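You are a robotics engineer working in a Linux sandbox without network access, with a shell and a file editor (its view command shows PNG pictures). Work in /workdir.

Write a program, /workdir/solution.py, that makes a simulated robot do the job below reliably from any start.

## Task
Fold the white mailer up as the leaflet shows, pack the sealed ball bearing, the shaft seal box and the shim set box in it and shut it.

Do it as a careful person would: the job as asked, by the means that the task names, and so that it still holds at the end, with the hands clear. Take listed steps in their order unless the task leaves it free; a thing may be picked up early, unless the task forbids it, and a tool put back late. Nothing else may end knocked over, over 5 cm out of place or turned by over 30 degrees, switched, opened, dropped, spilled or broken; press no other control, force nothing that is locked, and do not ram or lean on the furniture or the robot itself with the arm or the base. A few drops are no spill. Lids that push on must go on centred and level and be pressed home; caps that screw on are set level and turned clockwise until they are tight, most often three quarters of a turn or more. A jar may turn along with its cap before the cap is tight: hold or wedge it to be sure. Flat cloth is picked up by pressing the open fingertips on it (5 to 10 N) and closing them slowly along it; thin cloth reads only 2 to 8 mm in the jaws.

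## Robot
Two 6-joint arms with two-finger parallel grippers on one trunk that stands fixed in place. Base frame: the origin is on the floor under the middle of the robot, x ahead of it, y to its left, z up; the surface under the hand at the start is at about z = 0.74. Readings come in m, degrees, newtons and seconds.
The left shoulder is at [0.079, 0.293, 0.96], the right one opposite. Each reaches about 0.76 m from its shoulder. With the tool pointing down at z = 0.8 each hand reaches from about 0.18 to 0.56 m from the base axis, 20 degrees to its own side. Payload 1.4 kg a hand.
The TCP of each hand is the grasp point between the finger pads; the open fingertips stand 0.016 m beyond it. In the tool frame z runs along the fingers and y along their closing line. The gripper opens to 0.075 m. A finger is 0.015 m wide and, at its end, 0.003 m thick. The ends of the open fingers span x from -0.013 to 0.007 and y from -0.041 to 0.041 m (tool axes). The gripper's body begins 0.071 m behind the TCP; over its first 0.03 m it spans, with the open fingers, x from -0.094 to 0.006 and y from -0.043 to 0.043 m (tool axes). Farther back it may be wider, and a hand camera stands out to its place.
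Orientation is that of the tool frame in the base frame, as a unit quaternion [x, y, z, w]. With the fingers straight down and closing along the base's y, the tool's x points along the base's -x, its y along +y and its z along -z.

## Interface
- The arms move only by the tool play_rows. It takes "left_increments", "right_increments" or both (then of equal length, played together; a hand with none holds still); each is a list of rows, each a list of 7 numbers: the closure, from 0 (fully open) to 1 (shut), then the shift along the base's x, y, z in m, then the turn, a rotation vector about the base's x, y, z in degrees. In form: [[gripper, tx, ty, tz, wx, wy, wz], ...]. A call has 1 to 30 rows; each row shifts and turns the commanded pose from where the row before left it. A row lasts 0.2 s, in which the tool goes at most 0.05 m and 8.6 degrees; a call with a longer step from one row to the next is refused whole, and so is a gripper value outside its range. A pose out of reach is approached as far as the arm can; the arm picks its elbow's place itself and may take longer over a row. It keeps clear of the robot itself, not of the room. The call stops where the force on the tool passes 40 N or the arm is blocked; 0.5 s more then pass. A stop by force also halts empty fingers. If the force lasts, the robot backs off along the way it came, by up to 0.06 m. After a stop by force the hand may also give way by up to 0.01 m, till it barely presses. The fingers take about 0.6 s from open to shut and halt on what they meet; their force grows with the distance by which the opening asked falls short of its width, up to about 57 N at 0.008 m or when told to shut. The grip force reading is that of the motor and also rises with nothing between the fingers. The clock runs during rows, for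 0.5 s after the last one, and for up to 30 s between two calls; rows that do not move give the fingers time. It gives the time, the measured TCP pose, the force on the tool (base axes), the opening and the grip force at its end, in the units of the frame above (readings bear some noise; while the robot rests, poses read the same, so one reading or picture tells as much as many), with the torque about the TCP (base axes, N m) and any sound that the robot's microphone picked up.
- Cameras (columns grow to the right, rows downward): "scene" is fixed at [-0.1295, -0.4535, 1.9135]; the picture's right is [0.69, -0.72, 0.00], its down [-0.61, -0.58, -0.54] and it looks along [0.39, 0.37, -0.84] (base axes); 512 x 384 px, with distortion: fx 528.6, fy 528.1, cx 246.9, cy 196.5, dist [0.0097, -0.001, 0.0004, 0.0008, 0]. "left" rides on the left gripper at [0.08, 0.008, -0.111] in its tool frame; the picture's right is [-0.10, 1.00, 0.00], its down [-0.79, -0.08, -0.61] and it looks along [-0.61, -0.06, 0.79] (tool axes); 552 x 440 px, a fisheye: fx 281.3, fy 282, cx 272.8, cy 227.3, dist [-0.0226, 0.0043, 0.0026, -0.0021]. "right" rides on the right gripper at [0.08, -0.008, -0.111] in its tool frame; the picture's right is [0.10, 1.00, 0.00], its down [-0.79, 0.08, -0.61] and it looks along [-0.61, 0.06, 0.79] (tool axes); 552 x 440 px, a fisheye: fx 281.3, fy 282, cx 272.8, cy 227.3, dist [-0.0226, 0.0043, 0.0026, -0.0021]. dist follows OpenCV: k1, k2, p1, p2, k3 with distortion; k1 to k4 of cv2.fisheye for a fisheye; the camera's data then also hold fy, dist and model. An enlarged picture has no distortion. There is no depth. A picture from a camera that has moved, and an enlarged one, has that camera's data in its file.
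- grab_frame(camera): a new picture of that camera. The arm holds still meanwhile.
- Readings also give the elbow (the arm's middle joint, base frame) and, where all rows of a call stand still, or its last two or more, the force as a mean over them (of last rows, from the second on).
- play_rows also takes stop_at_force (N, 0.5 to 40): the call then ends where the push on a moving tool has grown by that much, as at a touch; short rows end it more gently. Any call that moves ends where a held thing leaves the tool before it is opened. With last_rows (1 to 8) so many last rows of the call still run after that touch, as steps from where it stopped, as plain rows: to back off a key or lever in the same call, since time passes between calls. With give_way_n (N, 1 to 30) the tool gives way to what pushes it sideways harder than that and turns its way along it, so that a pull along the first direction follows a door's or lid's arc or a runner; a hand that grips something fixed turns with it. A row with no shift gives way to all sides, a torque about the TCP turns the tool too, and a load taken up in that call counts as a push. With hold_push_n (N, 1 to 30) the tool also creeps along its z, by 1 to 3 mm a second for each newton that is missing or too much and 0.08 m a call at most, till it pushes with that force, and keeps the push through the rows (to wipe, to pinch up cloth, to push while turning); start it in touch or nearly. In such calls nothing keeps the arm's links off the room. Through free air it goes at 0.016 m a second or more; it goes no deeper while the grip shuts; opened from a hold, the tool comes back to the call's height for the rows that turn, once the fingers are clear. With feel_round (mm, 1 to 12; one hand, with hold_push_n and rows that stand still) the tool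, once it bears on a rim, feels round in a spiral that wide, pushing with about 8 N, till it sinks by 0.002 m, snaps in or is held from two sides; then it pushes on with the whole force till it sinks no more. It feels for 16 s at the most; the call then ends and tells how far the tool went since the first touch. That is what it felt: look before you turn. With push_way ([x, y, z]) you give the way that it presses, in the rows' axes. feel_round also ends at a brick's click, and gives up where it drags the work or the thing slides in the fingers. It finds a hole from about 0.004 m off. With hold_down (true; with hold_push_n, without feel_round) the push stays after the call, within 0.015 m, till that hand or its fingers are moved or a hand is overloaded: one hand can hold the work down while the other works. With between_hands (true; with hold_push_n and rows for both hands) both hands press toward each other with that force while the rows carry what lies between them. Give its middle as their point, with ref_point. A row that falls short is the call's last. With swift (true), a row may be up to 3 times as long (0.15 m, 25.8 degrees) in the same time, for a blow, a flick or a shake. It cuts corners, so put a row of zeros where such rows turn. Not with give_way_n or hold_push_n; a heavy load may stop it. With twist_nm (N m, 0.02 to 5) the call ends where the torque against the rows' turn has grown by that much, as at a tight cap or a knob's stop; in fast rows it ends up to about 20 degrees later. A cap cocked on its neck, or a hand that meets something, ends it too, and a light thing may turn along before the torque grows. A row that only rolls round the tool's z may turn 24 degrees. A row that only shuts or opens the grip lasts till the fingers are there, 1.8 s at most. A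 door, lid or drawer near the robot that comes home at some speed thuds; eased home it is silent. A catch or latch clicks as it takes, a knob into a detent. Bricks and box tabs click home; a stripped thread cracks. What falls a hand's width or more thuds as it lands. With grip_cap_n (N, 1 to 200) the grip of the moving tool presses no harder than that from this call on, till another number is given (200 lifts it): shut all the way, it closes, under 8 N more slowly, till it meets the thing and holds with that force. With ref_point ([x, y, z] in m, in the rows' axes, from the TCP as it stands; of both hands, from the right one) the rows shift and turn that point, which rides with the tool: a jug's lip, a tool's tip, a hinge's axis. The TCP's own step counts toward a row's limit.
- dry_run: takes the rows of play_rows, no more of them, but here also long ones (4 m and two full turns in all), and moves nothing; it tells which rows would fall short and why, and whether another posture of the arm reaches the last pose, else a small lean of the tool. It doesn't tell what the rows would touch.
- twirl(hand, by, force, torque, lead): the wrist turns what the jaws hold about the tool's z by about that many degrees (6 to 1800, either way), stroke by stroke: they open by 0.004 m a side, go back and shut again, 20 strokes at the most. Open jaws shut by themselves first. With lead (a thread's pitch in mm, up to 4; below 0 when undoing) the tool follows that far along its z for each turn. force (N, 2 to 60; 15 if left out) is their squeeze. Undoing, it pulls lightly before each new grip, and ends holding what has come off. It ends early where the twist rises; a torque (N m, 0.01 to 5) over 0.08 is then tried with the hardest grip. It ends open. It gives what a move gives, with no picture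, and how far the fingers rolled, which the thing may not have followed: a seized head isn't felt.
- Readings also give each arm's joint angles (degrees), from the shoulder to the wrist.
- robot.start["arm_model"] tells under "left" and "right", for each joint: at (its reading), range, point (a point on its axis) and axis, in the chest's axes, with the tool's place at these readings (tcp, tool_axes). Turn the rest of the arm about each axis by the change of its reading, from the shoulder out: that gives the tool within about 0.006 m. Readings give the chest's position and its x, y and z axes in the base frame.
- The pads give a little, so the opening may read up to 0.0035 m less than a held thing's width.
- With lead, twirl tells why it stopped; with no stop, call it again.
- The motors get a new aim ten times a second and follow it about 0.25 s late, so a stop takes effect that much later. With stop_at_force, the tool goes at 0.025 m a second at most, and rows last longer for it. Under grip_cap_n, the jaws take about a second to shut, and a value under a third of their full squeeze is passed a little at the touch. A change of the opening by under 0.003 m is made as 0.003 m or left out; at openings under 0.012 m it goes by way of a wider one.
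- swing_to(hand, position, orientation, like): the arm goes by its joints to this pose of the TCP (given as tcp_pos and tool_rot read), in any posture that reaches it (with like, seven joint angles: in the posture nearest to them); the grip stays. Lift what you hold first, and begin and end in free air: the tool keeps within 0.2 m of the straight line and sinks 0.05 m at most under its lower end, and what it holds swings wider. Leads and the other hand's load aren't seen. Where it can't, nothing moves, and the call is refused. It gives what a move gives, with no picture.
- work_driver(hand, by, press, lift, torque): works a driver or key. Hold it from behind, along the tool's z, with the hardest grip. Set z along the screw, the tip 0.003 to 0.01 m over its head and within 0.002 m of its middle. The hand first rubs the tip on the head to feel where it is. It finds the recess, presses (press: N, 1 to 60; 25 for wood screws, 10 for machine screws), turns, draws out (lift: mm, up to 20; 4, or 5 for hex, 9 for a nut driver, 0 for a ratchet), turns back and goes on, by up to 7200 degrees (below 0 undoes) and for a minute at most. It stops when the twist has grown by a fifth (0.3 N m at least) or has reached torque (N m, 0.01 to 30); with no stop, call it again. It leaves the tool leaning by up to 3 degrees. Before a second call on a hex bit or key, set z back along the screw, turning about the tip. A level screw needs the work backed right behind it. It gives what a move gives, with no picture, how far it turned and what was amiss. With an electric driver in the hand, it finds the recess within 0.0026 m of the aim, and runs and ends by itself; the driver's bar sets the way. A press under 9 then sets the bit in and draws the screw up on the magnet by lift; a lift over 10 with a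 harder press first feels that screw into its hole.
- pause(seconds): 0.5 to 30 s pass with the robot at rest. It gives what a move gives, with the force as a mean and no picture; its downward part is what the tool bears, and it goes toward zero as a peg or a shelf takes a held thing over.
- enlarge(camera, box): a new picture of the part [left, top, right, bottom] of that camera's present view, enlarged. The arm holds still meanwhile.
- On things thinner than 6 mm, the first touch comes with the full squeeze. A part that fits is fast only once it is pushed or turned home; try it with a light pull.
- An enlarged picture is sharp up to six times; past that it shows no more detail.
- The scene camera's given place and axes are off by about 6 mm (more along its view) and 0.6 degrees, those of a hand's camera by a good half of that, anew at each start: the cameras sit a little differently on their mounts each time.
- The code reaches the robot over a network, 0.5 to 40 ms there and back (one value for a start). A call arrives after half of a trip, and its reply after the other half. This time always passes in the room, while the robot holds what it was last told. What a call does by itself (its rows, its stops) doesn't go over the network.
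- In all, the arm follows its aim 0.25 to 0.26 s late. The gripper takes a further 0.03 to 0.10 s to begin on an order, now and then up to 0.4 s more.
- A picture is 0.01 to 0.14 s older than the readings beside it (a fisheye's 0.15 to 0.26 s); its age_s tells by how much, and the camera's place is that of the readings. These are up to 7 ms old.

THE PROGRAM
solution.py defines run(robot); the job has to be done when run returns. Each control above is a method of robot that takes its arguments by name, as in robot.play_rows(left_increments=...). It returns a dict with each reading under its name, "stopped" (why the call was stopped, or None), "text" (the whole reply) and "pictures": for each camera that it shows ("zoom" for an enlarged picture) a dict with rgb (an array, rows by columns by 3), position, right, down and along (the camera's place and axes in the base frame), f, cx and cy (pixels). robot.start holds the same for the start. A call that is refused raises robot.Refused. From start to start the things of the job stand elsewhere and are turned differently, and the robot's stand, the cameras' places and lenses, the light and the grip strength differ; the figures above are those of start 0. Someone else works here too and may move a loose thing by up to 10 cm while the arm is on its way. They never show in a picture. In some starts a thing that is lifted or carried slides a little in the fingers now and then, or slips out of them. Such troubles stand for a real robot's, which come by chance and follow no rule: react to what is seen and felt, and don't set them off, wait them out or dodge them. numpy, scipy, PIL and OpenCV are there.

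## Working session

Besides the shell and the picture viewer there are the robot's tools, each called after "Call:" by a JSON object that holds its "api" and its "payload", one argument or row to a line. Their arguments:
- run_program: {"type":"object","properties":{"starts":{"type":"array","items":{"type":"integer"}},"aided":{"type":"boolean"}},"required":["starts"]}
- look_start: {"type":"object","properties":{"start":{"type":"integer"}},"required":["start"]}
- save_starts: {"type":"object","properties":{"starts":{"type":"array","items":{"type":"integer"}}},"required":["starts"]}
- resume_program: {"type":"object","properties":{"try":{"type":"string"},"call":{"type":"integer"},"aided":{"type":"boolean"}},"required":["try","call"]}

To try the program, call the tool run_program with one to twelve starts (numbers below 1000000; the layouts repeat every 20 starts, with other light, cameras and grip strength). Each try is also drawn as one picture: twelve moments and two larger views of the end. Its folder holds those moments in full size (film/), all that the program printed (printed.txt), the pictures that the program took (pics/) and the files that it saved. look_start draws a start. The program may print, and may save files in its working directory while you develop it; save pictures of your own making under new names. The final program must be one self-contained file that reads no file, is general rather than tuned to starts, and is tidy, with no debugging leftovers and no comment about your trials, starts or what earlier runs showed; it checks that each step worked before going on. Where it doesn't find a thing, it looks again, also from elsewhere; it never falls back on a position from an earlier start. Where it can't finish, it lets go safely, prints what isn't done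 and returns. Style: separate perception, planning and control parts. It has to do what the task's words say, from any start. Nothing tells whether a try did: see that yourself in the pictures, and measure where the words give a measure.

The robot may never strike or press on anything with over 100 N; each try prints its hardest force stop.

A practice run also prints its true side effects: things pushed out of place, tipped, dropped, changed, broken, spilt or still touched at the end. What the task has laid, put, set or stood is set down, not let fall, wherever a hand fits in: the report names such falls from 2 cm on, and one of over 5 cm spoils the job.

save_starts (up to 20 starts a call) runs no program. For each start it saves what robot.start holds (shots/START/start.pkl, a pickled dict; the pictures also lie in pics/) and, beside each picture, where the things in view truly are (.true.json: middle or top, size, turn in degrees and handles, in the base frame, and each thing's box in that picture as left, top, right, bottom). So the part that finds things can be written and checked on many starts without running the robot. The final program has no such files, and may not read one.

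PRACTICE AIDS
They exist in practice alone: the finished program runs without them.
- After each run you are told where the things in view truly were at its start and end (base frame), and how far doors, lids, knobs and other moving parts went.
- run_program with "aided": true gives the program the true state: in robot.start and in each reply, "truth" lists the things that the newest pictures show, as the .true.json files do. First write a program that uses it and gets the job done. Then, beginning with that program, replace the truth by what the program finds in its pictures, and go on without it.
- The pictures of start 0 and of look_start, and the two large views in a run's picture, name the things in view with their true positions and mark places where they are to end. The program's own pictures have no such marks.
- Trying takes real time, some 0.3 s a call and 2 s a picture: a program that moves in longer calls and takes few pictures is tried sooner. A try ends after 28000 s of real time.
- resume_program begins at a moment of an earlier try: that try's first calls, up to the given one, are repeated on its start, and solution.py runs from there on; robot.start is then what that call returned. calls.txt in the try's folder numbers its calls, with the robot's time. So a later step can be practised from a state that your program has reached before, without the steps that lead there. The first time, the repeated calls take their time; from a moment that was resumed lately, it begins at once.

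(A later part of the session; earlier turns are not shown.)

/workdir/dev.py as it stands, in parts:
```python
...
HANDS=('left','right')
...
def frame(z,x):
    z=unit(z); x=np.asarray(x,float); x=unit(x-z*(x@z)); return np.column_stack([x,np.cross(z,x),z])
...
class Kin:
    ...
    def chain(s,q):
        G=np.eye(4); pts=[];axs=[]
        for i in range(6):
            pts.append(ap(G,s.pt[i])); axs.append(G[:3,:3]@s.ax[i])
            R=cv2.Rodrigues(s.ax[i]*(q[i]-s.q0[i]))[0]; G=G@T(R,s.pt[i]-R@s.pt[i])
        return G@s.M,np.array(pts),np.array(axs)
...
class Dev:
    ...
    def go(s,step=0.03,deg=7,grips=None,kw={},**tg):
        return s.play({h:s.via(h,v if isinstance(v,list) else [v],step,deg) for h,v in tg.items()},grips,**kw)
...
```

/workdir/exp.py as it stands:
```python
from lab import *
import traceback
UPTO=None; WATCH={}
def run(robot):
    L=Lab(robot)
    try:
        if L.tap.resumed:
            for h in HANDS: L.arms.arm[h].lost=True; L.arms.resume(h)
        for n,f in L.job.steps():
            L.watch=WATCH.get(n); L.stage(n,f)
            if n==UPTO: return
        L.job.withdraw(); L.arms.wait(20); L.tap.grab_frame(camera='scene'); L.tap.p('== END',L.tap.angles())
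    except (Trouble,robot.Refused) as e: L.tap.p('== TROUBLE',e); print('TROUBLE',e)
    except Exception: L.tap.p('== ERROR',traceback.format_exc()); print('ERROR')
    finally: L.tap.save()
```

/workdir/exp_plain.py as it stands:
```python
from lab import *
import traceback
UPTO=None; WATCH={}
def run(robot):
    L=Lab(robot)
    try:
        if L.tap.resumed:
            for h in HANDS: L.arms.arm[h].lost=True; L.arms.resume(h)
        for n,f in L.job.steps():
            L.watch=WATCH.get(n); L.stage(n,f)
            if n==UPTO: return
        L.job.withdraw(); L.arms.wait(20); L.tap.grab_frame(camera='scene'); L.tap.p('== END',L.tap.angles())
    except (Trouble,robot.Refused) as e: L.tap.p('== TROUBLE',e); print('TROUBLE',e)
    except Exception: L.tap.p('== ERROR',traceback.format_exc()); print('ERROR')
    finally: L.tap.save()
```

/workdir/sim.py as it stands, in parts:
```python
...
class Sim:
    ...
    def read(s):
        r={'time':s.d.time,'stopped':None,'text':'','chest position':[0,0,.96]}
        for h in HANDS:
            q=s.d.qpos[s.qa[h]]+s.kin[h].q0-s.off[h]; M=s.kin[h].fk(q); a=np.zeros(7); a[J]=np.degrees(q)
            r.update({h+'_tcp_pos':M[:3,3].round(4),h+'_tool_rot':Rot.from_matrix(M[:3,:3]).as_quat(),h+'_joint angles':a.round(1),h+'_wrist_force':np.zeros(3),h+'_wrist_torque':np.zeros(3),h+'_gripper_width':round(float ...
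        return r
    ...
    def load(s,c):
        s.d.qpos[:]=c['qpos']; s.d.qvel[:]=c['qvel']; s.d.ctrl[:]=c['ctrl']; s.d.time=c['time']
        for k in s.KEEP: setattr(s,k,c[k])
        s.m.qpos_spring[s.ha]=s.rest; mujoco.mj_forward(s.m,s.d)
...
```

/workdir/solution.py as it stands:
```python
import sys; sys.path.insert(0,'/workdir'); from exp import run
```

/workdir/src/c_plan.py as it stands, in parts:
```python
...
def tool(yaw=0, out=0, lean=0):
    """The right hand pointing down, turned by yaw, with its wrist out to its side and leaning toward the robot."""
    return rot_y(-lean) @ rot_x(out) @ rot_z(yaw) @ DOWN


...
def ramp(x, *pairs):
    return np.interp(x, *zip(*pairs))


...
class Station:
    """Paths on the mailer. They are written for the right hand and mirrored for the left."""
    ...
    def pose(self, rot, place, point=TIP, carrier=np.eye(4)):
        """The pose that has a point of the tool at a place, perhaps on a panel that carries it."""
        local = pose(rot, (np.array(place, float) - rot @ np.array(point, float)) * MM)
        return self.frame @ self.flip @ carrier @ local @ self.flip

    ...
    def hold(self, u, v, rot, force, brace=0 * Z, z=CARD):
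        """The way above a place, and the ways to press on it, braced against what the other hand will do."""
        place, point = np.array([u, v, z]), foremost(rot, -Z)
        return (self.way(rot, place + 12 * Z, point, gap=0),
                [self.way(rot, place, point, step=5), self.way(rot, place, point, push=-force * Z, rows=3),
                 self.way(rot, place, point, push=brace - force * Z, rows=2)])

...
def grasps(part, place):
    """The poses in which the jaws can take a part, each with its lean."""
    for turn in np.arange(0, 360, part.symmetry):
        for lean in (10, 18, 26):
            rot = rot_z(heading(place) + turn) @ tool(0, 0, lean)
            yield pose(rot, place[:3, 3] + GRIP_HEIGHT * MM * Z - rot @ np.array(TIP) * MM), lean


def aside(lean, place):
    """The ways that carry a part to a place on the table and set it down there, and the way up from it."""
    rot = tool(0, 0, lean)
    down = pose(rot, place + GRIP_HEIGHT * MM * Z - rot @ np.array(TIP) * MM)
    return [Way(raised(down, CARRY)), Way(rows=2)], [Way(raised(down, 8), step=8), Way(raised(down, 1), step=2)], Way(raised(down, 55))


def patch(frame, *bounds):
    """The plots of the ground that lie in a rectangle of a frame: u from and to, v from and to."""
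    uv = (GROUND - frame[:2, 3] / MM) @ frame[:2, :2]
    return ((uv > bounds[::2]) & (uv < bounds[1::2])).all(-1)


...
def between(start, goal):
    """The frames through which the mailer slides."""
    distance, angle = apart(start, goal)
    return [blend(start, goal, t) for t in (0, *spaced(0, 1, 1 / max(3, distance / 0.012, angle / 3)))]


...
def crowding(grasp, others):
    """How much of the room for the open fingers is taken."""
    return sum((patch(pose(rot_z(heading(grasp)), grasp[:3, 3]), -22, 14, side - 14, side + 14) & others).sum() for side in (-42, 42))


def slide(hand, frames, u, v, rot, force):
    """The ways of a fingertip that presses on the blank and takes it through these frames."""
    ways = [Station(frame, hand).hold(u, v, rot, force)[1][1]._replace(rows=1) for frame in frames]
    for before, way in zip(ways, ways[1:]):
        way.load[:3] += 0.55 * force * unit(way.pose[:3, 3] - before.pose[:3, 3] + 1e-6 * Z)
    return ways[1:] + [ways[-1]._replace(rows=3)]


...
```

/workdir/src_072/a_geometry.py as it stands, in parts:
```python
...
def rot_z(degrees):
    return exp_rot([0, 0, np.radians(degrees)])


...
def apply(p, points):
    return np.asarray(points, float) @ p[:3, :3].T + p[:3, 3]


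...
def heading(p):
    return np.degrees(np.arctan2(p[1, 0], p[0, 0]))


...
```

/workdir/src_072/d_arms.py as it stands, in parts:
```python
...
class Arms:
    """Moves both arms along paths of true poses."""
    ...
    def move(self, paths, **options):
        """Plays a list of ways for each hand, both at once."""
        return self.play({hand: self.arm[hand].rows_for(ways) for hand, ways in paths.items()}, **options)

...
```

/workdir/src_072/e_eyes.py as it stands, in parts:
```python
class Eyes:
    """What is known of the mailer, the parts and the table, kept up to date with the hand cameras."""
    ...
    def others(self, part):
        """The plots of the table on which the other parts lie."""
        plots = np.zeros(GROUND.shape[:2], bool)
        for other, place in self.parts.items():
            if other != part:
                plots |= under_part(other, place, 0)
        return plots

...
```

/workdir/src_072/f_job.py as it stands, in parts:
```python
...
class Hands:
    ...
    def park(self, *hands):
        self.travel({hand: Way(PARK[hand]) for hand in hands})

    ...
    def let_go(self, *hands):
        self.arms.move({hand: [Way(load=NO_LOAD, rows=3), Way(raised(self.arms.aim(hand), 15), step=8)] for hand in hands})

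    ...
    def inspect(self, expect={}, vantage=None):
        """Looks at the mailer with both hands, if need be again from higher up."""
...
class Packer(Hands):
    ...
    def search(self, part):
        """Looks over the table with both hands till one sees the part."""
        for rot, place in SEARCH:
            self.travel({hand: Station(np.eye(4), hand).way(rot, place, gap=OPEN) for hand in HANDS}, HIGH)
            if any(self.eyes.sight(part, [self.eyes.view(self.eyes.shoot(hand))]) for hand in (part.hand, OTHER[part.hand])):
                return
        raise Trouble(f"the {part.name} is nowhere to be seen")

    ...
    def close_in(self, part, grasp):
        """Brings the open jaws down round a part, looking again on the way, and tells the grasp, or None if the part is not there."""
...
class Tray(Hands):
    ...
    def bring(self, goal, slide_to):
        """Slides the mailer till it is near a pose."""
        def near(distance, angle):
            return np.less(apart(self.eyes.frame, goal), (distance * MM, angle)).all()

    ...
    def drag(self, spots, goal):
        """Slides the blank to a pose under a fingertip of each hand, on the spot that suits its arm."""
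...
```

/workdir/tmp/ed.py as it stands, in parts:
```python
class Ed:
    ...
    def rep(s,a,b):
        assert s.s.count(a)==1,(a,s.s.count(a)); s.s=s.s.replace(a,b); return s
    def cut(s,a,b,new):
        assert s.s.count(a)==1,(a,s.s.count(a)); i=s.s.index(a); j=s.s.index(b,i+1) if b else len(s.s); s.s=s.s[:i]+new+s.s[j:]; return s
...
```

View /workdir/tmp/b.png

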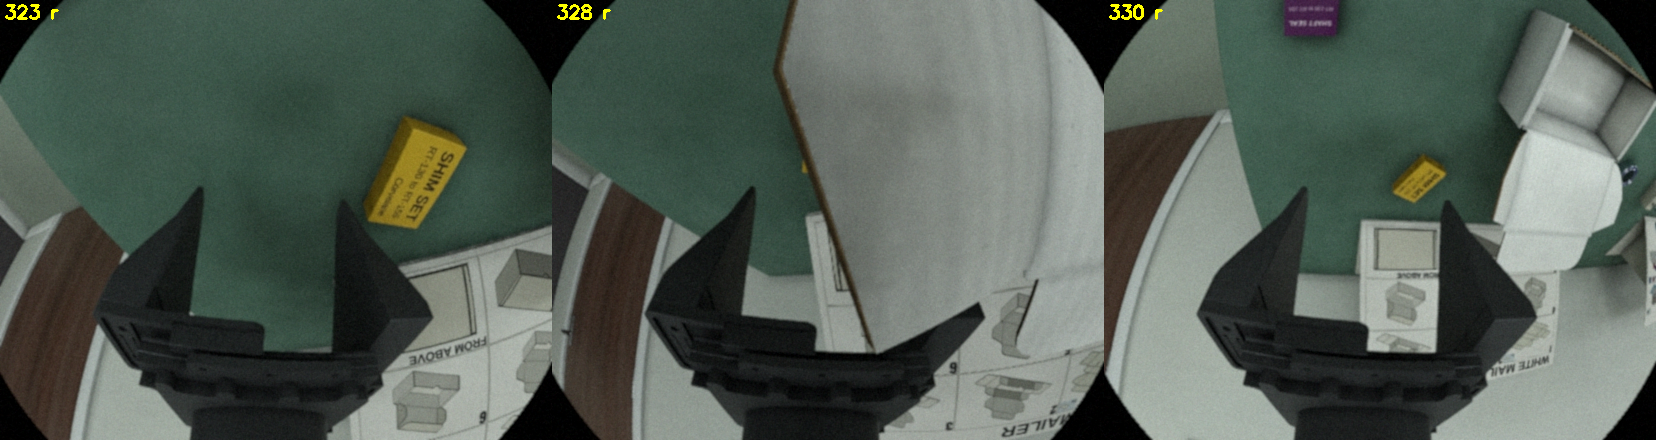

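View /workdir/tmp/a.png

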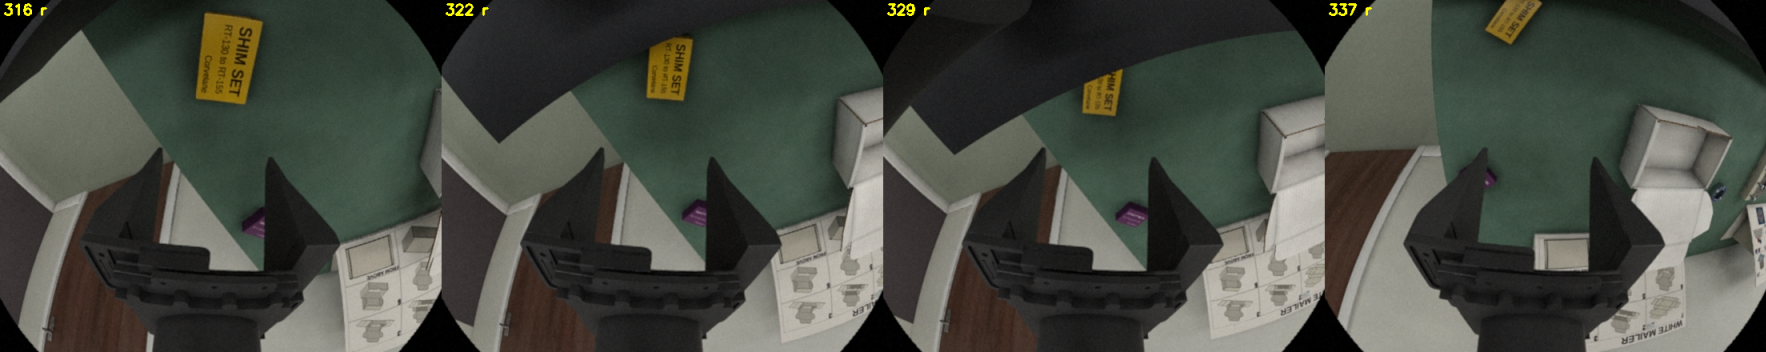

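```bash
cd /workdir && grep -n "Part = \|^PARTS" -A4 src/*.py | head -20; grep -n "^def \|^class \|^[A-Z_]* = " src/a_geometry.py src/b_sight.py | cut -d: -f3- | cut -c1-110 | tr '\n' ';'; echo; sed -n '/^def find_part/,/^def bare/p' src/b_sight.py; python3 - <<'E'
import re,glob,numpy as np
for d in sorted(glob.glob('runs/0[5-7]*')):
    try: L=open(d+'/log.txt').read().split('\n')
    except: continue
    last={}
    for l in L:
        if 'ASKEW' in l or ' put:' in l or ' carry:' in l: last={k:v for k,v in last.items() if k!=cur}
        m=re.search(r'SIGHT\[(\d+)\] (\S+) (\w+) .*truth \[ *(-?\d+)\. +(-?\d+)\. .*\] (\S+)',l)
        if not m: continue
        p=np.array([int(m[4]),int(m[5])]); cur=m[3]
        if m[3] in last and np.linalg.norm(p-last[m[3]])>12: print(d[5:],m[1],m[2],m[3],last[m[3]],p,round(np.linalg.norm(p-last[m[3]])))
        last[m[3]]=p
E
```

```text
src/a_geometry.py:262:Part = namedtuple("Part", "name colour hand size symmetry squeeze across places")
src/a_geometry.py:263:PARTS = [Part("shim set box", "yellow", "right", (70, 40, 17), 180, 10, True, (-40, -40)),
src/a_geometry.py-264-         Part("shaft seal box", "purple", "right", (50, 50, 18), 90, 10, False, (18, -8)),
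src/a_geometry.py-265-         Part("sealed ball bearing", "blue", "left", (55, 55, 20), 15, 25, False, (-54, -47))]
HANDS = ("left", "right");OTHER = {"left": "right", "right": "left"};SIGN = {"left": 1, "right": -1};MM = 1e-3;TABLE = 0.74;TIP = (1, 0, 16);def unit(v):;def exp_rot(vector):;def log_rot(rot):;def rot_x(degrees):;def rot_y(degrees):;def rot_z(degrees):;def sind(degrees):;def cosd(degrees):;def pose(rot=np.eye(3), place=(0, 0, 0)):;def inverse(p):;def apply(p, points):;def blend(a, b, t):;def apart(a, b):;def nearest_rotation(matrix):;def heading(p):;def spaced(start, end, step):;JOINTS = [0, 1, 3, 4, 5, 6];STIFFNESS = np.array([75, 75, 75, 10, 10, 10.0]);FRICTION = np.radians([0.42, 0.6, 0.75, 0.95, 1.05, 0.75]);GEAR_FRICTION = np.radians([0.06, 0.1, 0.06, 0.2, 0.2, 0.2]);DROOP = np.radians([0, 0.026, 0.025, 0, 0, 0]);FLEX = np.radians([0.03, 0.03, 0.08, 1.0, 1.0, 0.8]);STRAIGHT_ELBOW = np.radians(25);class Chain:;class Errors:;def read_pose(reply, hand):;def read_joints(reply, hand):;CARD = 2.6;def mirrored(outline):;def make_panels():;PANELS = make_panels();def hinge_pose(name, angle):;def panel_pose(name, angles):;PARTS = [Part("shim set box", "yellow", "right", (70, 40, 17), 180, 10, True, (-40, -40)),;def camera_pose(picture):;def white_of(picture):;def read_at(image, pixels):;class View:;class Outline:;OUTLINE = Outline();def match(view, edges, reach):;def agreement(view, frame, angles):;def fit(views, frame, angles, doubts, loose=(20, 6), slack=(1.5, 0.3), reaches=(14, 9, 5, 3, 2)):;def carried_by(name):;def support(found, changes, panels=slice(None)):;def merit(found):;def read_mailer(views, frame, angles, expect):;def find_blank(view):;def find_mailer(views, frame, angles):;PLOT = 5;GROUND = np.moveaxis(np.mgrid[100:800:PLOT, -650:650:PLOT], 0, -1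);def bare_table(views):;CELL = 1.5;def find_carton(view, part, floor):;def find_bearing(view, part, floor):;def find_part(view, part, floor=TABLE):;def find_tip(image, near):;APEXES = np.array([(7, -39.3, 16), (7, 39.3, 16)]) * MM;def find_tips(lenses):;def calibrate(chains, sightings, frame):;
def find_part(view, part, floor=TABLE):
    return (find_bearing if part.colour == "blue" else find_carton)(view, part, floor)


def find_tip(image, near):
    """The pixel of a dark fingertip's apex against a lighter ground, or None."""
    left, top = np.round(near).astype(int) - [20, 18]
    patch = cv2.resize(image[top:top + 40, left:left + 41], None, fx=4, fy=4, interpolation=cv2.INTER_CUBIC)
    ground, finger = np.percentile(patch[:24], 20), np.percentile(patch, 2)
    labels = cv2.connectedComponents((patch < (ground + finger) / 2).astype(np.uint8))[1]
    if ground < 1.5 * finger or not labels[-1].any():
        return None
    rows, columns = np.nonzero(labels == np.bincount(labels[-1][labels[-1] > 0]).argmax())
    apex = np.array([columns[rows < rows.min() + 12].mean(), rows.min() - 0.5])
    slim = np.ptp(columns[rows < rows.min() + 24]) < 48
    return (apex - 1.5) / 4 + [left, top] if slim and rows.min() > 8 else None


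# A picture from a hand: the arm's joints and their sag, and the view placed in the tool's frame.
Shot = namedtuple("Shot", "hand q sag lens")
APEXES = np.array([(7, -39.3, 16), (7, 39.3, 16)]) * MM


def find_tips(lenses):
    """The pixels of both open fingertips on which the pictures of one camera, and the lightest of their pixels, agree best."""
    images, tips = [lens.colour[..., 1] for lens in lenses], []
    for near in lenses[0].project(APEXES):
        found = [tip for image in [np.max(images, 0), *images] if (tip := find_tip(image, near)) is not None]
        alike = max(([other for other in found if abs(other - tip).max() < 0.7] for tip in found), key=len, default=[])
        tips.append(np.median(alike, 0) if len(alike) > 1 else [np.nan] * 2)
    return np.array(tips)


def calibrate(chains, sightings, frame):
    """The errors of both arms and the blank's pose that explain shots of the blank, and how far these scatter."""
    lenses = {hand: [shot.lens for shot, _ in sightings if shot.hand == hand] for hand in HANDS}
    tips = {hand: find_tips(lenses[hand]) for hand in HANDS}

    def state(x):
        errors = {hand: Errors(chains[hand], part * Errors.DOUBT) for hand, part in zip(HANDS, np.split(x[3:], 2))}
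        return errors, pose(rot_z(heading(frame) + 5 * x[2]), [*frame[:2, 3] + 30 * MM * x[:2], TABLE])

    def misses(x):
        errors, place = state(x)
        found = [x]
        for shot, blank in sightings:
            felt = errors[shot.hand].true_pose(shot.q, shot.sag)
            seen = place @ inverse(shot.lens.place @ errors[shot.hand].camera @ blank)
            found += [apply(felt - seen, np.array(TIP) * MM) / MM, log_rot(felt[:3, :3] @ seen[:3, :3].T) / np.radians(0.2)]
        for hand in HANDS:
            lens = lenses[hand][-1]
            found.append(np.nan_to_num(lens.placed(lens.place @ errors[hand].camera).project(APEXES) - tips[hand]).ravel() / 0.6)
        return np.concatenate(found)

    first = least_squares(misses, np.zeros(3 + 2 * len(Errors.DOUBT)), max_nfev=6)
    best = least_squares(misses, first.x, loss="soft_l1", f_scale=2, max_nfev=6)
    return *state(best.x), np.sqrt(np.mean(best.fun[len(best.x):] ** 2))
053_start16 31 pick blue [458 160] [541 121] 92
055_start7 335 pick blue [564 225] [491 279] 91
057_start29 42 pick purple [ 441 -243] [ 387 -256] 56
057_start29 53 pick purple [ 387 -256] [ 410 -266] 25
057_start37 29 pick yellow [ 392 -217] [ 474 -261] 93
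057_start37 353 pick yellow [ 481 -249] [ 493 -251] 12
057_start39 31 pick yellow [ 377 -201] [ 442 -275] 98
060_start41 408 close_in blue [456 328] [527 361] 78
060_start47 430 close_in blue [572 224] [607 277] 64
069_start42 382 close_in yellow [ 481 -265] [ 492 -210] 56
069_start62 28 close_in yellow [ 426 -263] [ 469 -314] 67
072_start24 30 close_in yellow [ 387 -243] [ 304 -228] 84
072_start34 316 close_in yellow [ 283 -357] [ 211 -303] 90
072_start41 29 close_in yellow [ 561 -183] [ 649 -202] 90
072_start45 323 close_in yellow [ 567 -254] [ 585 -168] 88
072_start62 354 close_in yellow [ 485 -266] [ 492 -171] 95
```

```bash
cd /workdir && sed -n '/^class Outline/,/^def match/p' src/b_sight.py; sed -n '/^def bare_table/,/^def find_bearing/p' src/b_sight.py; sed -n '/^def make_panels/,/^PANELS/p' src/a_geometry.py; ls ck | grep -E '^(34|45)_' | tr '\n' ' '
```

```text
class Outline:
    """Points along the edges of all panels, and which of them a camera sees."""

    NAMES = list(PANELS)
    CORNER = np.array([-140.0, -245.0])

    def __init__(self):
        self.labels = np.full((900, 980), 255, np.uint8)
        for index, panel in enumerate(PANELS.values()):
            cv2.fillPoly(self.labels, [((np.array(panel.outline) - self.CORNER)[:, ::-1] * 32).astype(np.int32)], index, shift=4)
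        samples = [sample for index in range(len(PANELS)) for sample in self.along(index)]
        self.panel, self.point, self.normal, self.cut = map(np.array, zip(*samples))

    def label(self, uv):
        cells = np.clip(np.nan_to_num((uv - self.CORNER) * 2 + 0.5), 0, np.array(self.labels.shape) - 1).astype(int)
        return self.labels[cells[..., 0], cells[..., 1]]

    def along(self, index):
        name = self.NAMES[index]
        corners = np.array(PANELS[name].outline)
        joined = [i for i, other in enumerate(self.NAMES) if name == PANELS[other].parent or other == PANELS[name].parent]
        sense = np.sign(cv2.contourArea(corners.astype(np.float32), True))
        for a, b in zip(corners, np.roll(corners, -1, 0)):
            count, normal = int(np.linalg.norm(b - a) / 4), unit([b[1] - a[1], a[0] - b[0]]) * sense
            for t in (np.arange(count) + 0.5) / count:
                u, v = point = a + t * (b - a)
                if abs(v) < 228 or not 17 < abs(u) < 47:
                    yield index, np.r_[point, CARD / 2] * MM, np.r_[normal, 0], self.label(point + normal) not in joined

    def poses(self, frame, angles):
        found = {None: frame}
        for name, panel in PANELS.items():
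            found[name] = found[panel.parent] @ hinge_pose(name, angles.get(name, 0))
        return np.array([found[name] for name in PANELS])

    def depth(self, poses, eye, points):
        """Where the lines from the eye to these points (at 1) first meet a panel."""
        nearest = np.full(len(points), np.inf)
        for index, place in enumerate(poses):
            start, rays = apply(inverse(place), eye) / MM, (points - eye) @ place[:3, :3] / MM
            t = (CARD * (start[2] > CARD / 2) - start[2]) / (rays[:, 2] + 1e-12)
            hit = (t > 0) & (self.label(start[:2] + t[:, None] * rays[:, :2]) == index)
            nearest = np.where(hit, np.minimum(nearest, t), nearest)
        return nearest

    def seen(self, view, frame, angles):
        """The visible cut edges and rims against the table, with their pixels and the way out of the panel."""
        poses, eye = self.poses(frame, angles), view.place[:3, 3]
        rots = poses[self.panel, :3, :3]
        middle = np.einsum("nij,nj->ni", rots, self.point) + poses[self.panel, :3, 3]
        normal, up = np.einsum("nij,nj->ni", rots, self.normal), rots[:, :, 2]
        rays = middle - eye
        pixel = np.linalg.norm(rays, axis=1) / view.focal[0]
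        rays /= np.linalg.norm(rays, axis=1, keepdims=True)
        side = np.cross(rays, np.cross(normal, up))
        length = np.linalg.norm(side, axis=1)
        side *= (np.sign((side * normal).sum(1)) / (length + 1e-9))[:, None]
        cut = self.cut & ((rays * normal).sum(1) < 0) & (CARD * MM * abs((side * up).sum(1)) > 1.3 * pixel)
        rise = np.where(cut, 0, -np.sign((rays * up).sum(1)) * CARD / 2 * MM)
        place, out = middle + rise[:, None] * up, np.maximum(3.5 * pixel, 3 * MM)[:, None] * side
        inside, outside, face = np.split(self.depth(poses, eye, np.vstack([place - out, place + out, middle + MM * normal])), 3)
        rim = np.isinf(outside) & (abs(inside - 1) < 0.08) & ((side * normal).sum(1) > 0.25)
        pixels = view.project(place)
        keep = np.where(cut, face > 0.99, rim) & (length > 0.35)
        keep &= ((pixels > 5) & (pixels < np.array(view.light.shape[::-1]) - 6)).all(1)
        along = view.project(place + MM * np.cross(normal, up)) - pixels
        way = along[:, ::-1] * [1, -1] / (np.linalg.norm(along, axis=1, keepdims=True) + 1e-9)
        way *= np.sign(((view.project(place + out) - pixels) * way).sum(1))[:, None]
        local = self.point + rise[:, None] * [0, 0, 1]
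        return Edges(*(part[keep] for part in (self.panel, local, cut, pixels, way)))


Edges = namedtuple("Edges", "panel point cut pixels way")
Fit = namedtuple("Fit", "frame angles views spread matched")
OUTLINE = Outline()


def match(view, edges, reach):
def bare_table(views):
    """The plots of the ground that at least two pictures show as table."""
    return sum(view.from_above(view.table, GROUND[:, 0, 0] * MM, GROUND[0, :, 1] * MM, TABLE) for view in views) > 1.5


CELL = 1.5
XS, YS = np.arange(100, 800, CELL) * MM, np.arange(-650, 650, CELL) * MM


def find_carton(view, part, floor):
    """The pose of a small carton and how well (up to 1) its outline fits. What its foot and its top share is its plan."""
    mask = view.tinted(part.colour)
    cv2.drawContours(mask, cv2.findContours(mask, cv2.RETR_EXTERNAL, cv2.CHAIN_APPROX_SIMPLE)[0], -1, 1, -1)
    plan = np.minimum(*(view.from_above(mask.astype(np.float32), XS, YS, floor + z * MM) for z in (0, part.size[2])))
    best = None, 0
    for outline in cv2.findContours((plan > 0.5).astype(np.uint8), cv2.RETR_EXTERNAL, cv2.CHAIN_APPROX_SIMPLE)[0]:
        (column, row), sides, angle = cv2.minAreaRect(outline)
        ratios = (np.sort(sides)[::-1] * CELL + 0.1) / part.size[:2]
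        score = np.minimum(ratios, 1 / ratios).prod() * cv2.contourArea(outline) / max(np.prod(sides), 1)
        if score > best[1]:
            place = XS[0] + row * CELL * MM, YS[0] + column * CELL * MM, floor
            best = pose(rot_z(90 * (sides[0] > sides[1]) - angle), place), score
    return best


def find_bearing(view, part, floor):
def make_panels():
    ear = [(64.6, 94.8), (122, 94.8), (120.1, 127.5), (106, 152.3), (69, 152.3), (64.6, 148.2)]
    wing = [(127.2, 86.8), (237.4, 86.8), (218.3, 140.7), (176.6, 140.7), (161.8, 132), (150.8, 124.2),
            (139.6, 114.2), (132.6, 105.2), (128.4, 96.2)]
    front = [(-61.5, 95), (-124.2, 95), (-124.2, 11.5), (-119, 10.2), (-115, 6.4), (-113.3, 0.5)]
    tuck = [(300.6, 60.6), (298.8, 69.2), (293.8, 76.6), (286.6, 81.2), (278.4, 82.7), (244, 82.7)]
    panels = {
        "floor": Panel(None, None, None, [(-61.5, -98.3), (61.5, -98.3), (61.5, 98.3), (-61.5, 98.3)]),
        "front wall": Panel("floor", (-61.5, 0), (0, 1), front + mirrored(front)),
        "back wall": Panel("floor", (61.5, 0), (0, -1), [(61.5, -95), (124.8, -95), (124.8, 95), (61.5, 95)]),
        "lid": Panel("back wall", (124.8, 0), (0, -1), [(124.8, -87.3), (244, -87.3), (244, 87.3), (124.8, 87.3)]),
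        "tuck": Panel("lid", (244, 0), (0, -1), tuck + mirrored(tuck)),
    }
    for side, sign in SIGN.items():
        for name, parent, hinge, outline in (
                ("front ear", "front wall", 94.8, [(-u, v) for u, v in ear][::-1]),
                ("back ear", "back wall", 94.8, ear),
                ("outer wall", "floor", 98.3,
                 [(-61.5, 98.3), (61.5, 98.3), (62.8, 104.5), (62.8, 161.4), (-62.8, 161.4), (-62.8, 104.5)]),
                ("wall top", side + " outer wall", 161.4, [(-58.6, 161.4), (58.6, 161.4), (58.5, 168), (-58.5, 168)]),
                ("inner wall", side + " wall top", 168, [(-58.5, 168), (58.5, 168), (55.8, 228.9), (-55.8, 228.9)]),
                ("lid wing", "lid", 86.8, wing)):
            panels[side + " " + name] = Panel(parent, (0, sign * hinge), (sign, 0),
                                              outline if sign > 0 else mirrored(outline))
    return panels


PANELS = make_panels()
34_160.3_86.pkl 34_160.6_93.pkl 34_162.9_90.pkl 34_163.3_95.pkl 34_174.7_35.pkl 34_178.5_31.pkl 34_179.5_34.pkl 34_189.7_30.pkl 34_237.6_46.pkl 34_240.6_54.pkl 34_242.4_50.pkl 34_276.3_33.pkl 34_297.6_50.pkl 34_302.6_62.pkl 34_304.0_55.pkl 34_336.5_40.pkl 34_359.1_45.pkl 34_365.2_43.pkl 34_366.8_56.pkl 34_38.3_217.pkl 34_39.1_215.pkl 34_39.3_216.pkl 34_39.5_216.pkl 34_394.2_25.pkl 34_459.1_58.pkl 34_565.3_68.pkl 34_76.2_94.pkl 34_76.4_93.pkl 34_77.6_90.pkl 34_78.0_93.pkl 45_107.1_90.pkl 45_167.9_74.pkl 45_171.0_79.pkl 45_184.1_36.pkl 45_184.7_42.pkl 45_191.6_69.pkl 45_206.9_36.pkl 45_267.5_40.pkl 45_272.5_44.pkl 45_273.3_45.pkl 45_327.4_37.pkl 45_329.9_44.pkl 45_331.9_43.pkl 45_38.9_68.pkl 45_387.1_43.pkl 45_387.4_32.pkl 45_39.0_68.pkl 45_39.1_69.pkl 45_392.1_36.pkl 45_489.6_37.pkl 45_496.2_58.pkl 45_584.9_37.pkl 45_611.1_67.pkl 45_649.3_62.pkl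 45_688.7_73.pkl 45_727.1_58.pkl 45_792.5_36.pkl 45_822.5_1.pkl 45_84.4_93.pkl 45_844.5_101.pkl 45_85.2_94.pkl 45_881.9_97.pkl 45_936.1_115.pkl 
```

```bash
cd /workdir && python3 - <<'E'
import sys; sys.path.insert(0,'tmp')
from ed import Ed
with Ed('c_plan') as e:
    e.rep('''        return ([way(-215, CARRY, -10, taken[:3, :3]), way(-205, CARRY, -10), way(-155, RIM + 16), way(lowered, RIM + 16), Way(rows=2)],
''','''        u, v, _ = apply(taken, np.array(TIP) * MM) / MM
        return ([way(min(v, -245), CARRY, u, taken[:3, :3]), way(-235, CARRY, -10, taken[:3, :3]), way(-205, CARRY, -10),
                 way(-155, RIM + 16), way(lowered, RIM + 16), Way(rows=2)],
''')
    e.rep('''def crowding(grasp, others):
    """How much of the room for the open fingers is taken."""
    return sum((patch(pose(rot_z(heading(grasp)), grasp[:3, 3]), -22, 14, side - 14, side + 14) & others).sum() for side in (-42, 42))
''','''def crowding(grasp, taken):
    """How many of the plots round the open fingers are taken."""
    return sum((patch(pose(rot_z(heading(grasp)), grasp[:3, 3]), -22, 14, side - 14, side + 14) & taken).sum() for side in (-42, 42))


def clearance(place, gap, points):
    """How far (mm) the hand and its camera's line of sight stay from some points while it comes straight down to a pose."""
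    finger = (0, 2, 10, 7), (-14, 8, -16, 20), (-15, 13, -50, 24), (-60, 13, -52, 28)
    balls = np.array([*((x, side * (gap / 2 + y), z, radius) for x, y, z, radius in finger for side in (-1, 1)),
                      (-20, 0, -85, 46), (-65, 0, -85, 46), (-44, 0, -140, 34), (-44, 0, -200, 42), (80, 0, -111, 22), (58, 0, -50, 22)])
    offsets = np.minimum((points[:, None] - apply(place, balls[:, :3] * MM)) / MM, [np.inf, np.inf, 0])
    return (np.linalg.norm(offsets, axis=-1) - balls[:, 3]).min(initial=100)


# How a fingertip can press on the middle of a part: u, v, turn and force.
PART_HOLDS = [(0, 0, tool(yaw, out, lean), 5) for yaw in (-20, 20, 60, 95) for out in (0, 25, 45) for lean in (-10, 12, 35)]
''')
    e.rep('''          (tool(0, 0, 10), (400, -120, 960)), (tool(-20, 20, 20), (480, -330, 900))]''',
          '''          (tool(80, 5, -25), (260, -280, 890)), (tool(0, 0, 10), (400, -120, 960)), (tool(-20, 20, 20), (480, -330, 900))]''')
with Ed('e_eyes') as e:
    e.rep('''    def askew(self, part):''','''    def obstacles(self, part):
        """Points on the raised panels of the mailer and on the tops of the other parts."""
        poses = OUTLINE.poses(self.frame, self.angles)[OUTLINE.panel]
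        points = np.einsum("nij,nj->ni", poses[:, :3, :3], OUTLINE.point) + poses[:, :3, 3]
        tops = np.insert(GROUND[self.others(part)] * MM, 2, TABLE + 18 * MM, 1)
        return np.vstack([points[points[:, 2] > TABLE + 10 * MM], tops])

    def askew(self, part):''')
with Ed('f_job') as e:
    s=e.s if hasattr(e,'s') else None
E
cat tmp/ed.py; cat tmp/fuzz.py | head -70
```

```text
class Ed:
    def __init__(s,name): s.p='/workdir/src/'+name+'.py'; s.s=open(s.p).read()
    def rep(s,a,b):
        assert s.s.count(a)==1,(a,s.s.count(a)); s.s=s.s.replace(a,b); return s
    def cut(s,a,b,new):
        assert s.s.count(a)==1,(a,s.s.count(a)); i=s.s.index(a); j=s.s.index(b,i+1) if b else len(s.s); s.s=s.s[:i]+new+s.s[j:]; return s
    def __enter__(s): return s
    def __exit__(s,t,*a):
        if t is None: open(s.p,'w').write(s.s)
"""runs the whole job on a kinematic mock with random mishaps, to catch plain errors. usage: fuzz.py first last rate [file]"""
import sys,glob,pickle,inspect,time,traceback
for _f in ([sys.argv[4]] if len(sys.argv)>4 else sorted(glob.glob('/workdir/src/[a-z]_*.py'))): exec(compile(open(_f).read(),_f,'exec'),globals())
import json
class Refused(Exception): pass
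class Mock:
    Refused=Refused
    def __init__(s,k,rate):
        s.start=pickle.load(open(f'/workdir/shots/{k%20}/start.pkl','rb')); s.rng=np.random.default_rng(k); s.rate=rate; s.r={a:b for a,b in s.start.items() if a not in('pictures','truth')}; s.n=0; s.t=0
        s.cmd={h:read_pose(s.start,h) for h in HANDS}
    def bad(s,k=1): return s.rng.random()<s.rate*k
    def play_rows(s,left_increments=None,right_increments=None,grip_cap_n=None):
        st=[f.function for f in inspect.stack(0)]; s.n+=1; r=dict(s.r,stopped=None,text='',heard=None)
        for h,rows in zip(HANDS,(left_increments,right_increments)):
            if rows is None: continue
            a=np.array(rows); assert a.shape[1]==7 and 1<=len(a)<=30 and np.isfinite(a).all() and (np.linalg.norm(a[:,1:4],axis=1)<=.05).all() and (np.linalg.norm(a[:,4:],axis=1)<=8.6).all() and (a[:,0]>=0).all() and (a[:,0]<=1).all(),a
            arm=s.arms.arm[h]; q=np.array(r[h+'_joint angles']); q[JOINTS]=np.degrees(arm.q)+(s.rng.normal(0,2,6) if s.bad(.1) else 0); P=arm.chain.forward(np.radians(q[JOINTS])); w=(1-a[-1,0])*75
            if w<1 and not s.bad():
                fr={f.function:f.frame.f_locals for f in inspect.stack(0)}
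                w=next((f['part'].size[1]-1 for f in fr.values() if isinstance(f.get('part'),Part)),9.5 if 'turn_down' in fr else 2.2)
            r.update({h+'_joint angles':list(q),h+'_tcp_pos':list(P[:3,3]),h+'_tool_rot':list(Rotation.from_matrix(P[:3,:3]).as_quat()),h+'_gripper_width':w*MM}); n=len(rows)
        s.t+=.2*n+.5
        if 'stroke' in st and not s.bad(3): r['heard']='click, click'
        k=s.rng.integers(1,n+1)
        if s.bad(.1): r['stopped']=r['text']=f'stopped in row {k} (left hand): '+s.rng.choice(['the held thing left the tool','the force on the tool passed its limit'])
        elif s.bad(.1): r['text']=f"right hand out of reach, approached as far as the arm can: row {k} (row {k}: the arm would meet the other arm; short by {s.rng.choice([.003,.02])} m and 3.0 degrees)"
        s.r=r; return r
    def swing_to(s,**k):
        if s.bad(): raise Refused('no')
        return dict(s.r,stopped=None,text='')
    def pause(s,seconds): assert .5<=seconds<=30; s.t+=seconds; return dict(s.r,stopped=None,text='')
RealEyes=Eyes; RealArms=Arms
class Arms(RealArms):
    def __init__(s,robot): super().__init__(robot); robot.arms=s
class Eyes(RealEyes):
    def __init__(s,arms):
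        super().__init__(arms); s.m=arms.robot; s.T={}
        for f in glob.glob(f'/workdir/shots/{K%20}/pics/*.true.json'):
            d=json.load(open(f)); s.T.update({t['name']:t for t in (d if isinstance(d,list) else d['things'])})
        s.true={p:pose(rot_z(s.T[p.name]['yaw']),[*s.T[p.name]['centre'][:2],TABLE]) if p.name in s.T else pose(place=[.5,.3*SIGN[p.hand],TABLE]) for p in PARTS}
    def shoot(s,hand): return hand
    def view(s,shot): return shot
    def sight_blank(s,shot): t=s.T['white mailer']; s.frame=pose(rot_z(t['yaw']+90),[*t['centre'][:2],TABLE]); return np.eye(4)
    def learn(s,x): s.table=(GROUND[...,0]>170)&(GROUND[...,0]<660)&(GROUND[...,1]>-420); [s.sight(p,[]) for p in PARTS]; return not s.m.bad()
    def look(s,expect):
        if s.m.bad(): return False
        if not s.m.bad(2): s.angles={**s.angles,**expect}
        s.frame=s.frame@pose(rot_z(s.m.rng.normal(0,1)),[*s.m.rng.normal(0,.002,2),0]); return True
    def sight(s,part,views):
        if s.m.bad(): return False
        if inspect.stack(0)[1].function=='make_room': s.true[part]=pose(place=[*s.arms.where(part.hand)[:2,3],TABLE])
        s.parts[part]=s.true[part]; return True
    def askew(s,part): return s.m.rng.normal(0,.002,3)*[1,1,0]
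    def in_box(s,part): return not s.m.bad()
    def uncovered(s): return s.m.bad(4)
for K in range(int(sys.argv[1]),int(sys.argv[2])+1):
    m=Mock(K,float(sys.argv[3])); t=time.time()
    try: run(m)
    except Exception: print(traceback.format_exc()[-900:])
    print(K,m.n,'calls',round(m.t),'s',round(time.time()-t))
```

```bash
cd /workdir && python3 - <<'E'
import sys; sys.path.insert(0,'tmp')
from ed import Ed
with Ed('f_job') as e:
    i=e.s.index("    def bring(self, goal, slide_to):"); j=e.s.index("    def drag(self, spots, goal):")
    shared=e.s[i:j]
    e.cut("    def bring(self, goal, slide_to):","    def pry(self, hand, plan):",'''    def drag(self, spots, goal):
        """Slides the blank to a pose under a fingertip of each hand."""
        self.slide(HANDS, [(*place, tool(yaw), 5) for place in spots for yaw in (-20, 20, 60)], self.eyes.frame, goal)
        self.eyes.frame = goal

''')
    e.rep("    def withdraw(self):",shared+'''    def slide(self, hands, holds, start, goal, height=105):
        """Slides a thing between two poses under a fingertip of these hands, each with the hold that suits its arm."""
        def strain(hand, hold):
            return sum(self.arms.arm[hand].strain(Station(frame, hand).hold(*hold)[0].pose) for frame in (start, goal))

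        chosen = {hand: min(holds, key=partial(strain, hand)) for hand in hands}
        ways = {hand: Station(start, hand).hold(*chosen[hand]) for hand in hands}
        self.go({hand: ways[hand][0] for hand in hands}, height)
        self.arms.move({hand: ways[hand][1] for hand in hands})
        self.arms.move({hand: sliding(hand, between(start, goal), *chosen[hand]) for hand in hands})
        self.let_go(*hands)

    def withdraw(self):''')
    e.cut("    def pick(self, part):","            if grasp is None:",'''    def choose_grasp(self, part, place):
        """The grasp of a part that suits the arm and leaves the hand most room, with its lean, or None if the hand cannot get at it."""
        arm, obstacles, choices = self.arms.arm[part.hand], self.eyes.obstacles(part), []
        for grasp, lean in grasps(part, place):
            strain, room = arm.strain(grasp), clearance(grasp, OPEN, obstacles)
            if strain < 8 and room > 0:
                choices.append((strain + lean / 100 + ramp(room, (0, 1.5), (40, 0)) + crowding(grasp, ~self.eyes.table) / 60, grasp, lean))
        return min(choices, key=lambda choice: choice[0])[1:] if choices else None

    def draw_out(self, part, place):
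        """Slides a part to a free place under a fingertip. The tray is towed off one that lies under its lid, and back again."""
        hand, home, top = part.hand, self.eyes.frame, (part.size[2] - CARD) * MM * Z
        start = pose(place=place[:3, 3] + top)
        goal = pose(place=self.free_place(part, 18, place, patch(home, -125, 300, -250, 250)) + top)
        for _ in range(TRIES):
            obstacles = self.eyes.obstacles(part)
            holds = [hold for hold in PART_HOLDS if clearance(Station(start, hand).hold(*hold)[1][0].pose, 0, obstacles) > 4]
            if holds:
                self.park(OTHER[hand])
                self.slide([hand], holds, start, goal, HIGH)
                self.inspect()
                break
            self.bring(pose(place=-SIGN[hand] * 55 * MM * V) @ self.eyes.frame, self.tow)
        self.bring(home, self.tow)

    def free_place(self, part, lean, near, needed):
        shoulder = self.arms.arm[part.hand].chain.points[0]
        return free_place(part, lean, near[:3, 3], shoulder, needed, self.eyes.table, self.eyes.others(part))

    def pick(self, part):
        """Takes a part up, and tells the grasp and its lean."""
        hand = part.hand
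        for _ in range(8):
            if part not in self.eyes.parts:
                self.search(part)
            place = self.eyes.parts.pop(part)
            choice = self.choose_grasp(part, place)
            if choice is None:
                self.draw_out(part, place)
                continue
            self.park(OTHER[hand])
            grasp, lean = self.close_in(part, choice[0]), choice[1]
''')
    e.rep('''            shoulder = self.arms.arm[part.hand].chain.points[0]
            for _ in range(TRIES):
                if part not in''','''            for _ in range(TRIES):
                if part not in''')
    e.rep('''                place = free_place(part, lean, grasp[:3, 3], shoulder, needed, self.eyes.table, self.eyes.others(part))
                self.put(part, *aside(lean, place))
''','''                self.put(part, *aside(lean, self.free_place(part, lean, grasp, needed)))
''')
with Ed('c_plan') as e:
    e.rep("def slide(hand, frames,","def sliding(hand, frames,")
E
cat > tmp/cov.py <<'E'
import sys; sys.path.insert(0,'/workdir')
from lab import *
import time
st=pickle.load(open('shots/5/start.pkl','rb'))
class R: start=st
c=pickle.load(open('ck/45_584.9_37.pkl','rb')); arms=Arms(R); eyes=Eyes(arms); job=Job(arms,eyes)
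for h in HANDS: arms.arm[h].__dict__.update(c['arms'][h])
eyes.__dict__.update(c['eyes']); eyes.parts={}
part=PARTS[int(sys.argv[1])]; sg=SIGN[part.hand]; t=time.time(); n=0
hs=[h for h in (-90,-60,-30,0,30,60) if h<part.symmetry-90]
print('frame',eyes.frame[:2,3]/MM,hs)
for x in range(680,180,-45):
    row=[]
    for y in range(130,420,40):
        s=''
        for h in hs:
            s+='.x'[job.choose_grasp(part,pose(rot_z(h),[x*MM,sg*y*MM,TABLE])) is None]; n+=1
        if 'x' in s:
            start=pose(place=[x*MM,sg*y*MM,TABLE+.015]); ob=eyes.obstacles(part)
            H=[hold for hold in PART_HOLDS if clearance(Station(start,part.hand).hold(*hold)[1][0].pose,0,ob)>4]
            s+='%2.0f'%min(99,min(arms.arm[part.hand].strain(Station(start,part.hand).hold(*hold)[0].pose) for hold in H)) if H else ' T'
        else: s+='  '
        row.append(s)
    print(x,'|'.join(row))
print((time.time()-t)/n)
E
python3 tmp/cov.py 0 & python3 tmp/cov.py 2 > tmp/c2.txt; wait; cat tmp/c2.txt
```

```text
frame [379.  10.] [-90, -60, -30, 0, 30, 60]
680 xxxxxx 0|xxxxxx 0|xxxxxx 0|xxxxxx 0|xxxxxx 0|xxxxxx 0|xxxxxx 0|xxxxxx 0
635 xxxxxx 0|xxx... 0|xx.... 0|xx.... 0|x..... 0|x..... 0|x....x 0|x....x 0
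590 xxxxxx 0|.xx... 0|......  |......  |......  |......  |......  |......  
545 xxxxxx 0|x.x.xx 0|......  |......  |......  |......  |......  |......  
500 xxxxxx T|xxxxxx 0|......  |......  |......  |......  |......  |......  
455 xxxxxx 0|xxxxxx 0|......  |......  |......  |......  |......  |......  
410 xxxxxx 0|x.xx.. 0|......  |......  |......  |......  |......  |......  
365 xxxxx. 0|......  |......  |......  |......  |......  |......  |......  
320 .xxxx. 0|......  |......  |......  |......  |......  |......  |......  
275 ..xxx. 0|...xx. 0|..xxx. 0|..xxx. 0|..xxx. 0|..xxx. 0|..xxx. 0|..xxx. 0
230 ...xxx 0|..xxxx 0|..xxxx 0|..xxxx 0|..xxxx 0|.xxxx. 0|.xxxx. 0|.xxxx. 0
185 .xxxxx 0|.xxxxx 0|.xxxxx 0|.xxxxx 0|.xxxxx 1|.xxxxx 1|.xxxxx 1|.xxxxx 7
0.17525393391648927
frame [379.  10.] [-90]
680 x 0|x 0|x 0|x 0|x 0|x 0|x 0|x 0
635 x 0|.  |.  |.  |.  |.  |.  |.  
590 x 0|.  |.  |.  |.  |.  |.  |.  
545 x26|x 0|.  |.  |.  |.  |.  |.  
500 x T|x 0|.  |.  |.  |.  |.  |.  
455 x T|.  |.  |.  |.  |.  |.  |.  
410 x 0|.  |.  |.  |.  |.  |.  |.  
365 .  |.  |.  |.  |.  |.  |.  |.  
320 .  |.  |.  |.  |.  |.  |.  |.  
275 .  |.  |.  |.  |.  |.  |.  |.  
230 .  |.  |.  |.  |.  |.  |.  |.  
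185 .  |.  |.  |.  |.  |.  |.  |.  
1.5934798419475555
```

```bash
cd /workdir && python3 tmp/fuzz.py 0 1 0 | tail -4; python3 tmp/fuzz.py 14 14 .05 | tail -4; sed "s/^UPTO=None/UPTO='pack the shaft seal box'/" exp_plain.py > exp.py
```

```text
The mailer is packed and shut.
0 322 calls 795 s 7
The mailer is packed and shut.
1 322 calls 799 s 7
The mailer is packed and shut.
14 311 calls 796 s 6
```

Call:
{"api": "resume_program", "payload": {
  "try": "072_start45",
  "call": 315,
  "aided": true
}}

```text
start 45: the program ran to its end; ended at 703 s after 59 calls; force stops 0; side effects: none; picture: runs/073_start45/film.png
truly, at the start (base frame, m): white mailer middle [0.351, -0.009, 0.741], turned -100.0 degrees; sealed ball bearing middle [0.501, 0.242, 0.75], turned 137.0 degrees; white mailer inside top [0.355, -0.01, 0.743], turned -100.0 degrees; shaft seal box middle [0.364, -0.31, 0.749], turned -55.0 degrees; shim set box middle [0.567, -0.254, 0.748], turned -25.0 degrees; white mailer right inner wall middle [0.315, -0.205, 0.741], turned to 0.0 degrees (shut 90.0, open 0.0); white mailer right wall top middle [0.322, -0.171, 0.741], turned to 0.0 degrees (shut 90.0, open 0.0); white mailer left outer wall middle [0.375, 0.119, 0.741], turned to 0.0 degrees (shut 90.0, open 0.0); white mailer left front ear middle [0.283, 0.128, 0.741], turned to -0.0 degrees (shut 90.0, open 0.0); white mailer right outer wall middle [0.328, -0.137, 0.741], turned to 0.0 degrees (shut 90.0, open 0.0); white mailer left wall top middle [0.381, 0.153, 0.741], turned to 0.0 degrees (shut 90.0, open 0.0); white mailer front wall middle [0.26, 0.008, 0.741], turned to 0.0 degrees (shut 90.0, open 0.0); white mailer right back ear middle [0.419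, -0.146, 0.741], turned to 0.0 degrees (shut 90.0, open 0.0); white mailer left inner wall middle [0.387, 0.187, 0.741], turned to 0.0 degrees (shut 90.0, open 0.0); white mailer left back ear middle [0.464, 0.095, 0.741], turned to 0.0 degrees (shut 90.0, open 0.0); white mailer right front ear middle [0.239, -0.113, 0.741], turned to -0.0 degrees (shut 90.0, open 0.0)
truly, at the end (base frame, m): white mailer middle [0.386, 0.005, 0.741], turned -92.0 degrees; sealed ball bearing middle [0.501, 0.242, 0.75], turned 137.0 degrees; white mailer inside top [0.39, 0.005, 0.743], turned -92.0 degrees; shaft seal box middle [0.387, 0.001, 0.752], turned -3.0 degrees; shim set box middle [0.388, -0.044, 0.751], turned -3.0 degrees; white mailer right lid wing middle [0.491, -0.104, 0.846], turned to 39.1 degrees (shut 90.0, open 0.0); white mailer left lid wing middle [0.507, 0.111, 0.833], turned to 0.0 degrees (shut 90.0, open 0.0); white mailer left wall top middle [0.39, 0.101, 0.805], turned to 90.1 degrees (shut 90.0, open 0.0); white mailer right wall top middle [0.382, -0.09, 0.804], turned to 90.8 degrees (shut 90.0, open 0.0); white mailer left back ear middle [0.424, 0.099, 0.772], turned to 89.5 degrees (shut 90.0, open 0.0); white mailer right back ear middle [0.416, -0.091, 0.772], turned to 89.5 degrees (shut 90.0, open 0.0); white mailer left outer wall middle [0.39, 0.104, 0.773], turned to 89.6 degrees (shut 90.0, open 0.0); white mailer left inner wall middle [0.39, 0.097, 0.773], turned to 89.3 degrees (shut 90.0, open 0.0); white mailer right outer wall middle [0.382, -0.093, 0.773], turned to 89.6 degrees (shut 90.0, open 0.0); white mailer right inner wall middle [0.382, -0.086, 0.773], turned to 88.5 degrees (shut 90.0, open 0.0); white mailer lid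 middle [0.501, 0.001, 0.832], turned to -61.7 degrees (shut 90.0, open 0.0)
truly, parts that move: white mailer right inner wall turns from 90 (shut) to 0 (open) degrees: 0 at the start, 0 to 109.5 on the way, 88.5 at the end; white mailer right wall top turns from 90 (shut) to 0 (open) degrees: 0 at the start, -0.2 to 98.6 on the way, 90.8 at the end; white mailer left outer wall turns from 90 (shut) to 0 (open) degrees: 0 at the start, -5.2 to 90.4 on the way, 89.6 at the end; white mailer left front ear turns from 90 (shut) to 0 (open) degrees: -0 at the start, -32.6 to 152.2 on the way, 89.5 at the end; white mailer right outer wall turns from 90 (shut) to 0 (open) degrees: 0 at the start, -9.4 to 89.9 on the way, 89.6 at the end; white mailer left wall top turns from 90 (shut) to 0 (open) degrees: 0 at the start, -0.2 to 94.2 on the way, 90.1 at the end; white mailer front wall turns from 90 (shut) to 0 (open) degrees: 0 at the start, 0 to 148.2 on the way, 89.3 at the end; white mailer right back ear turns from 90 (shut) to 0 (open) degrees: 0 at the start, -26.9 to 151.7 on the way, 89.5 at the end
```

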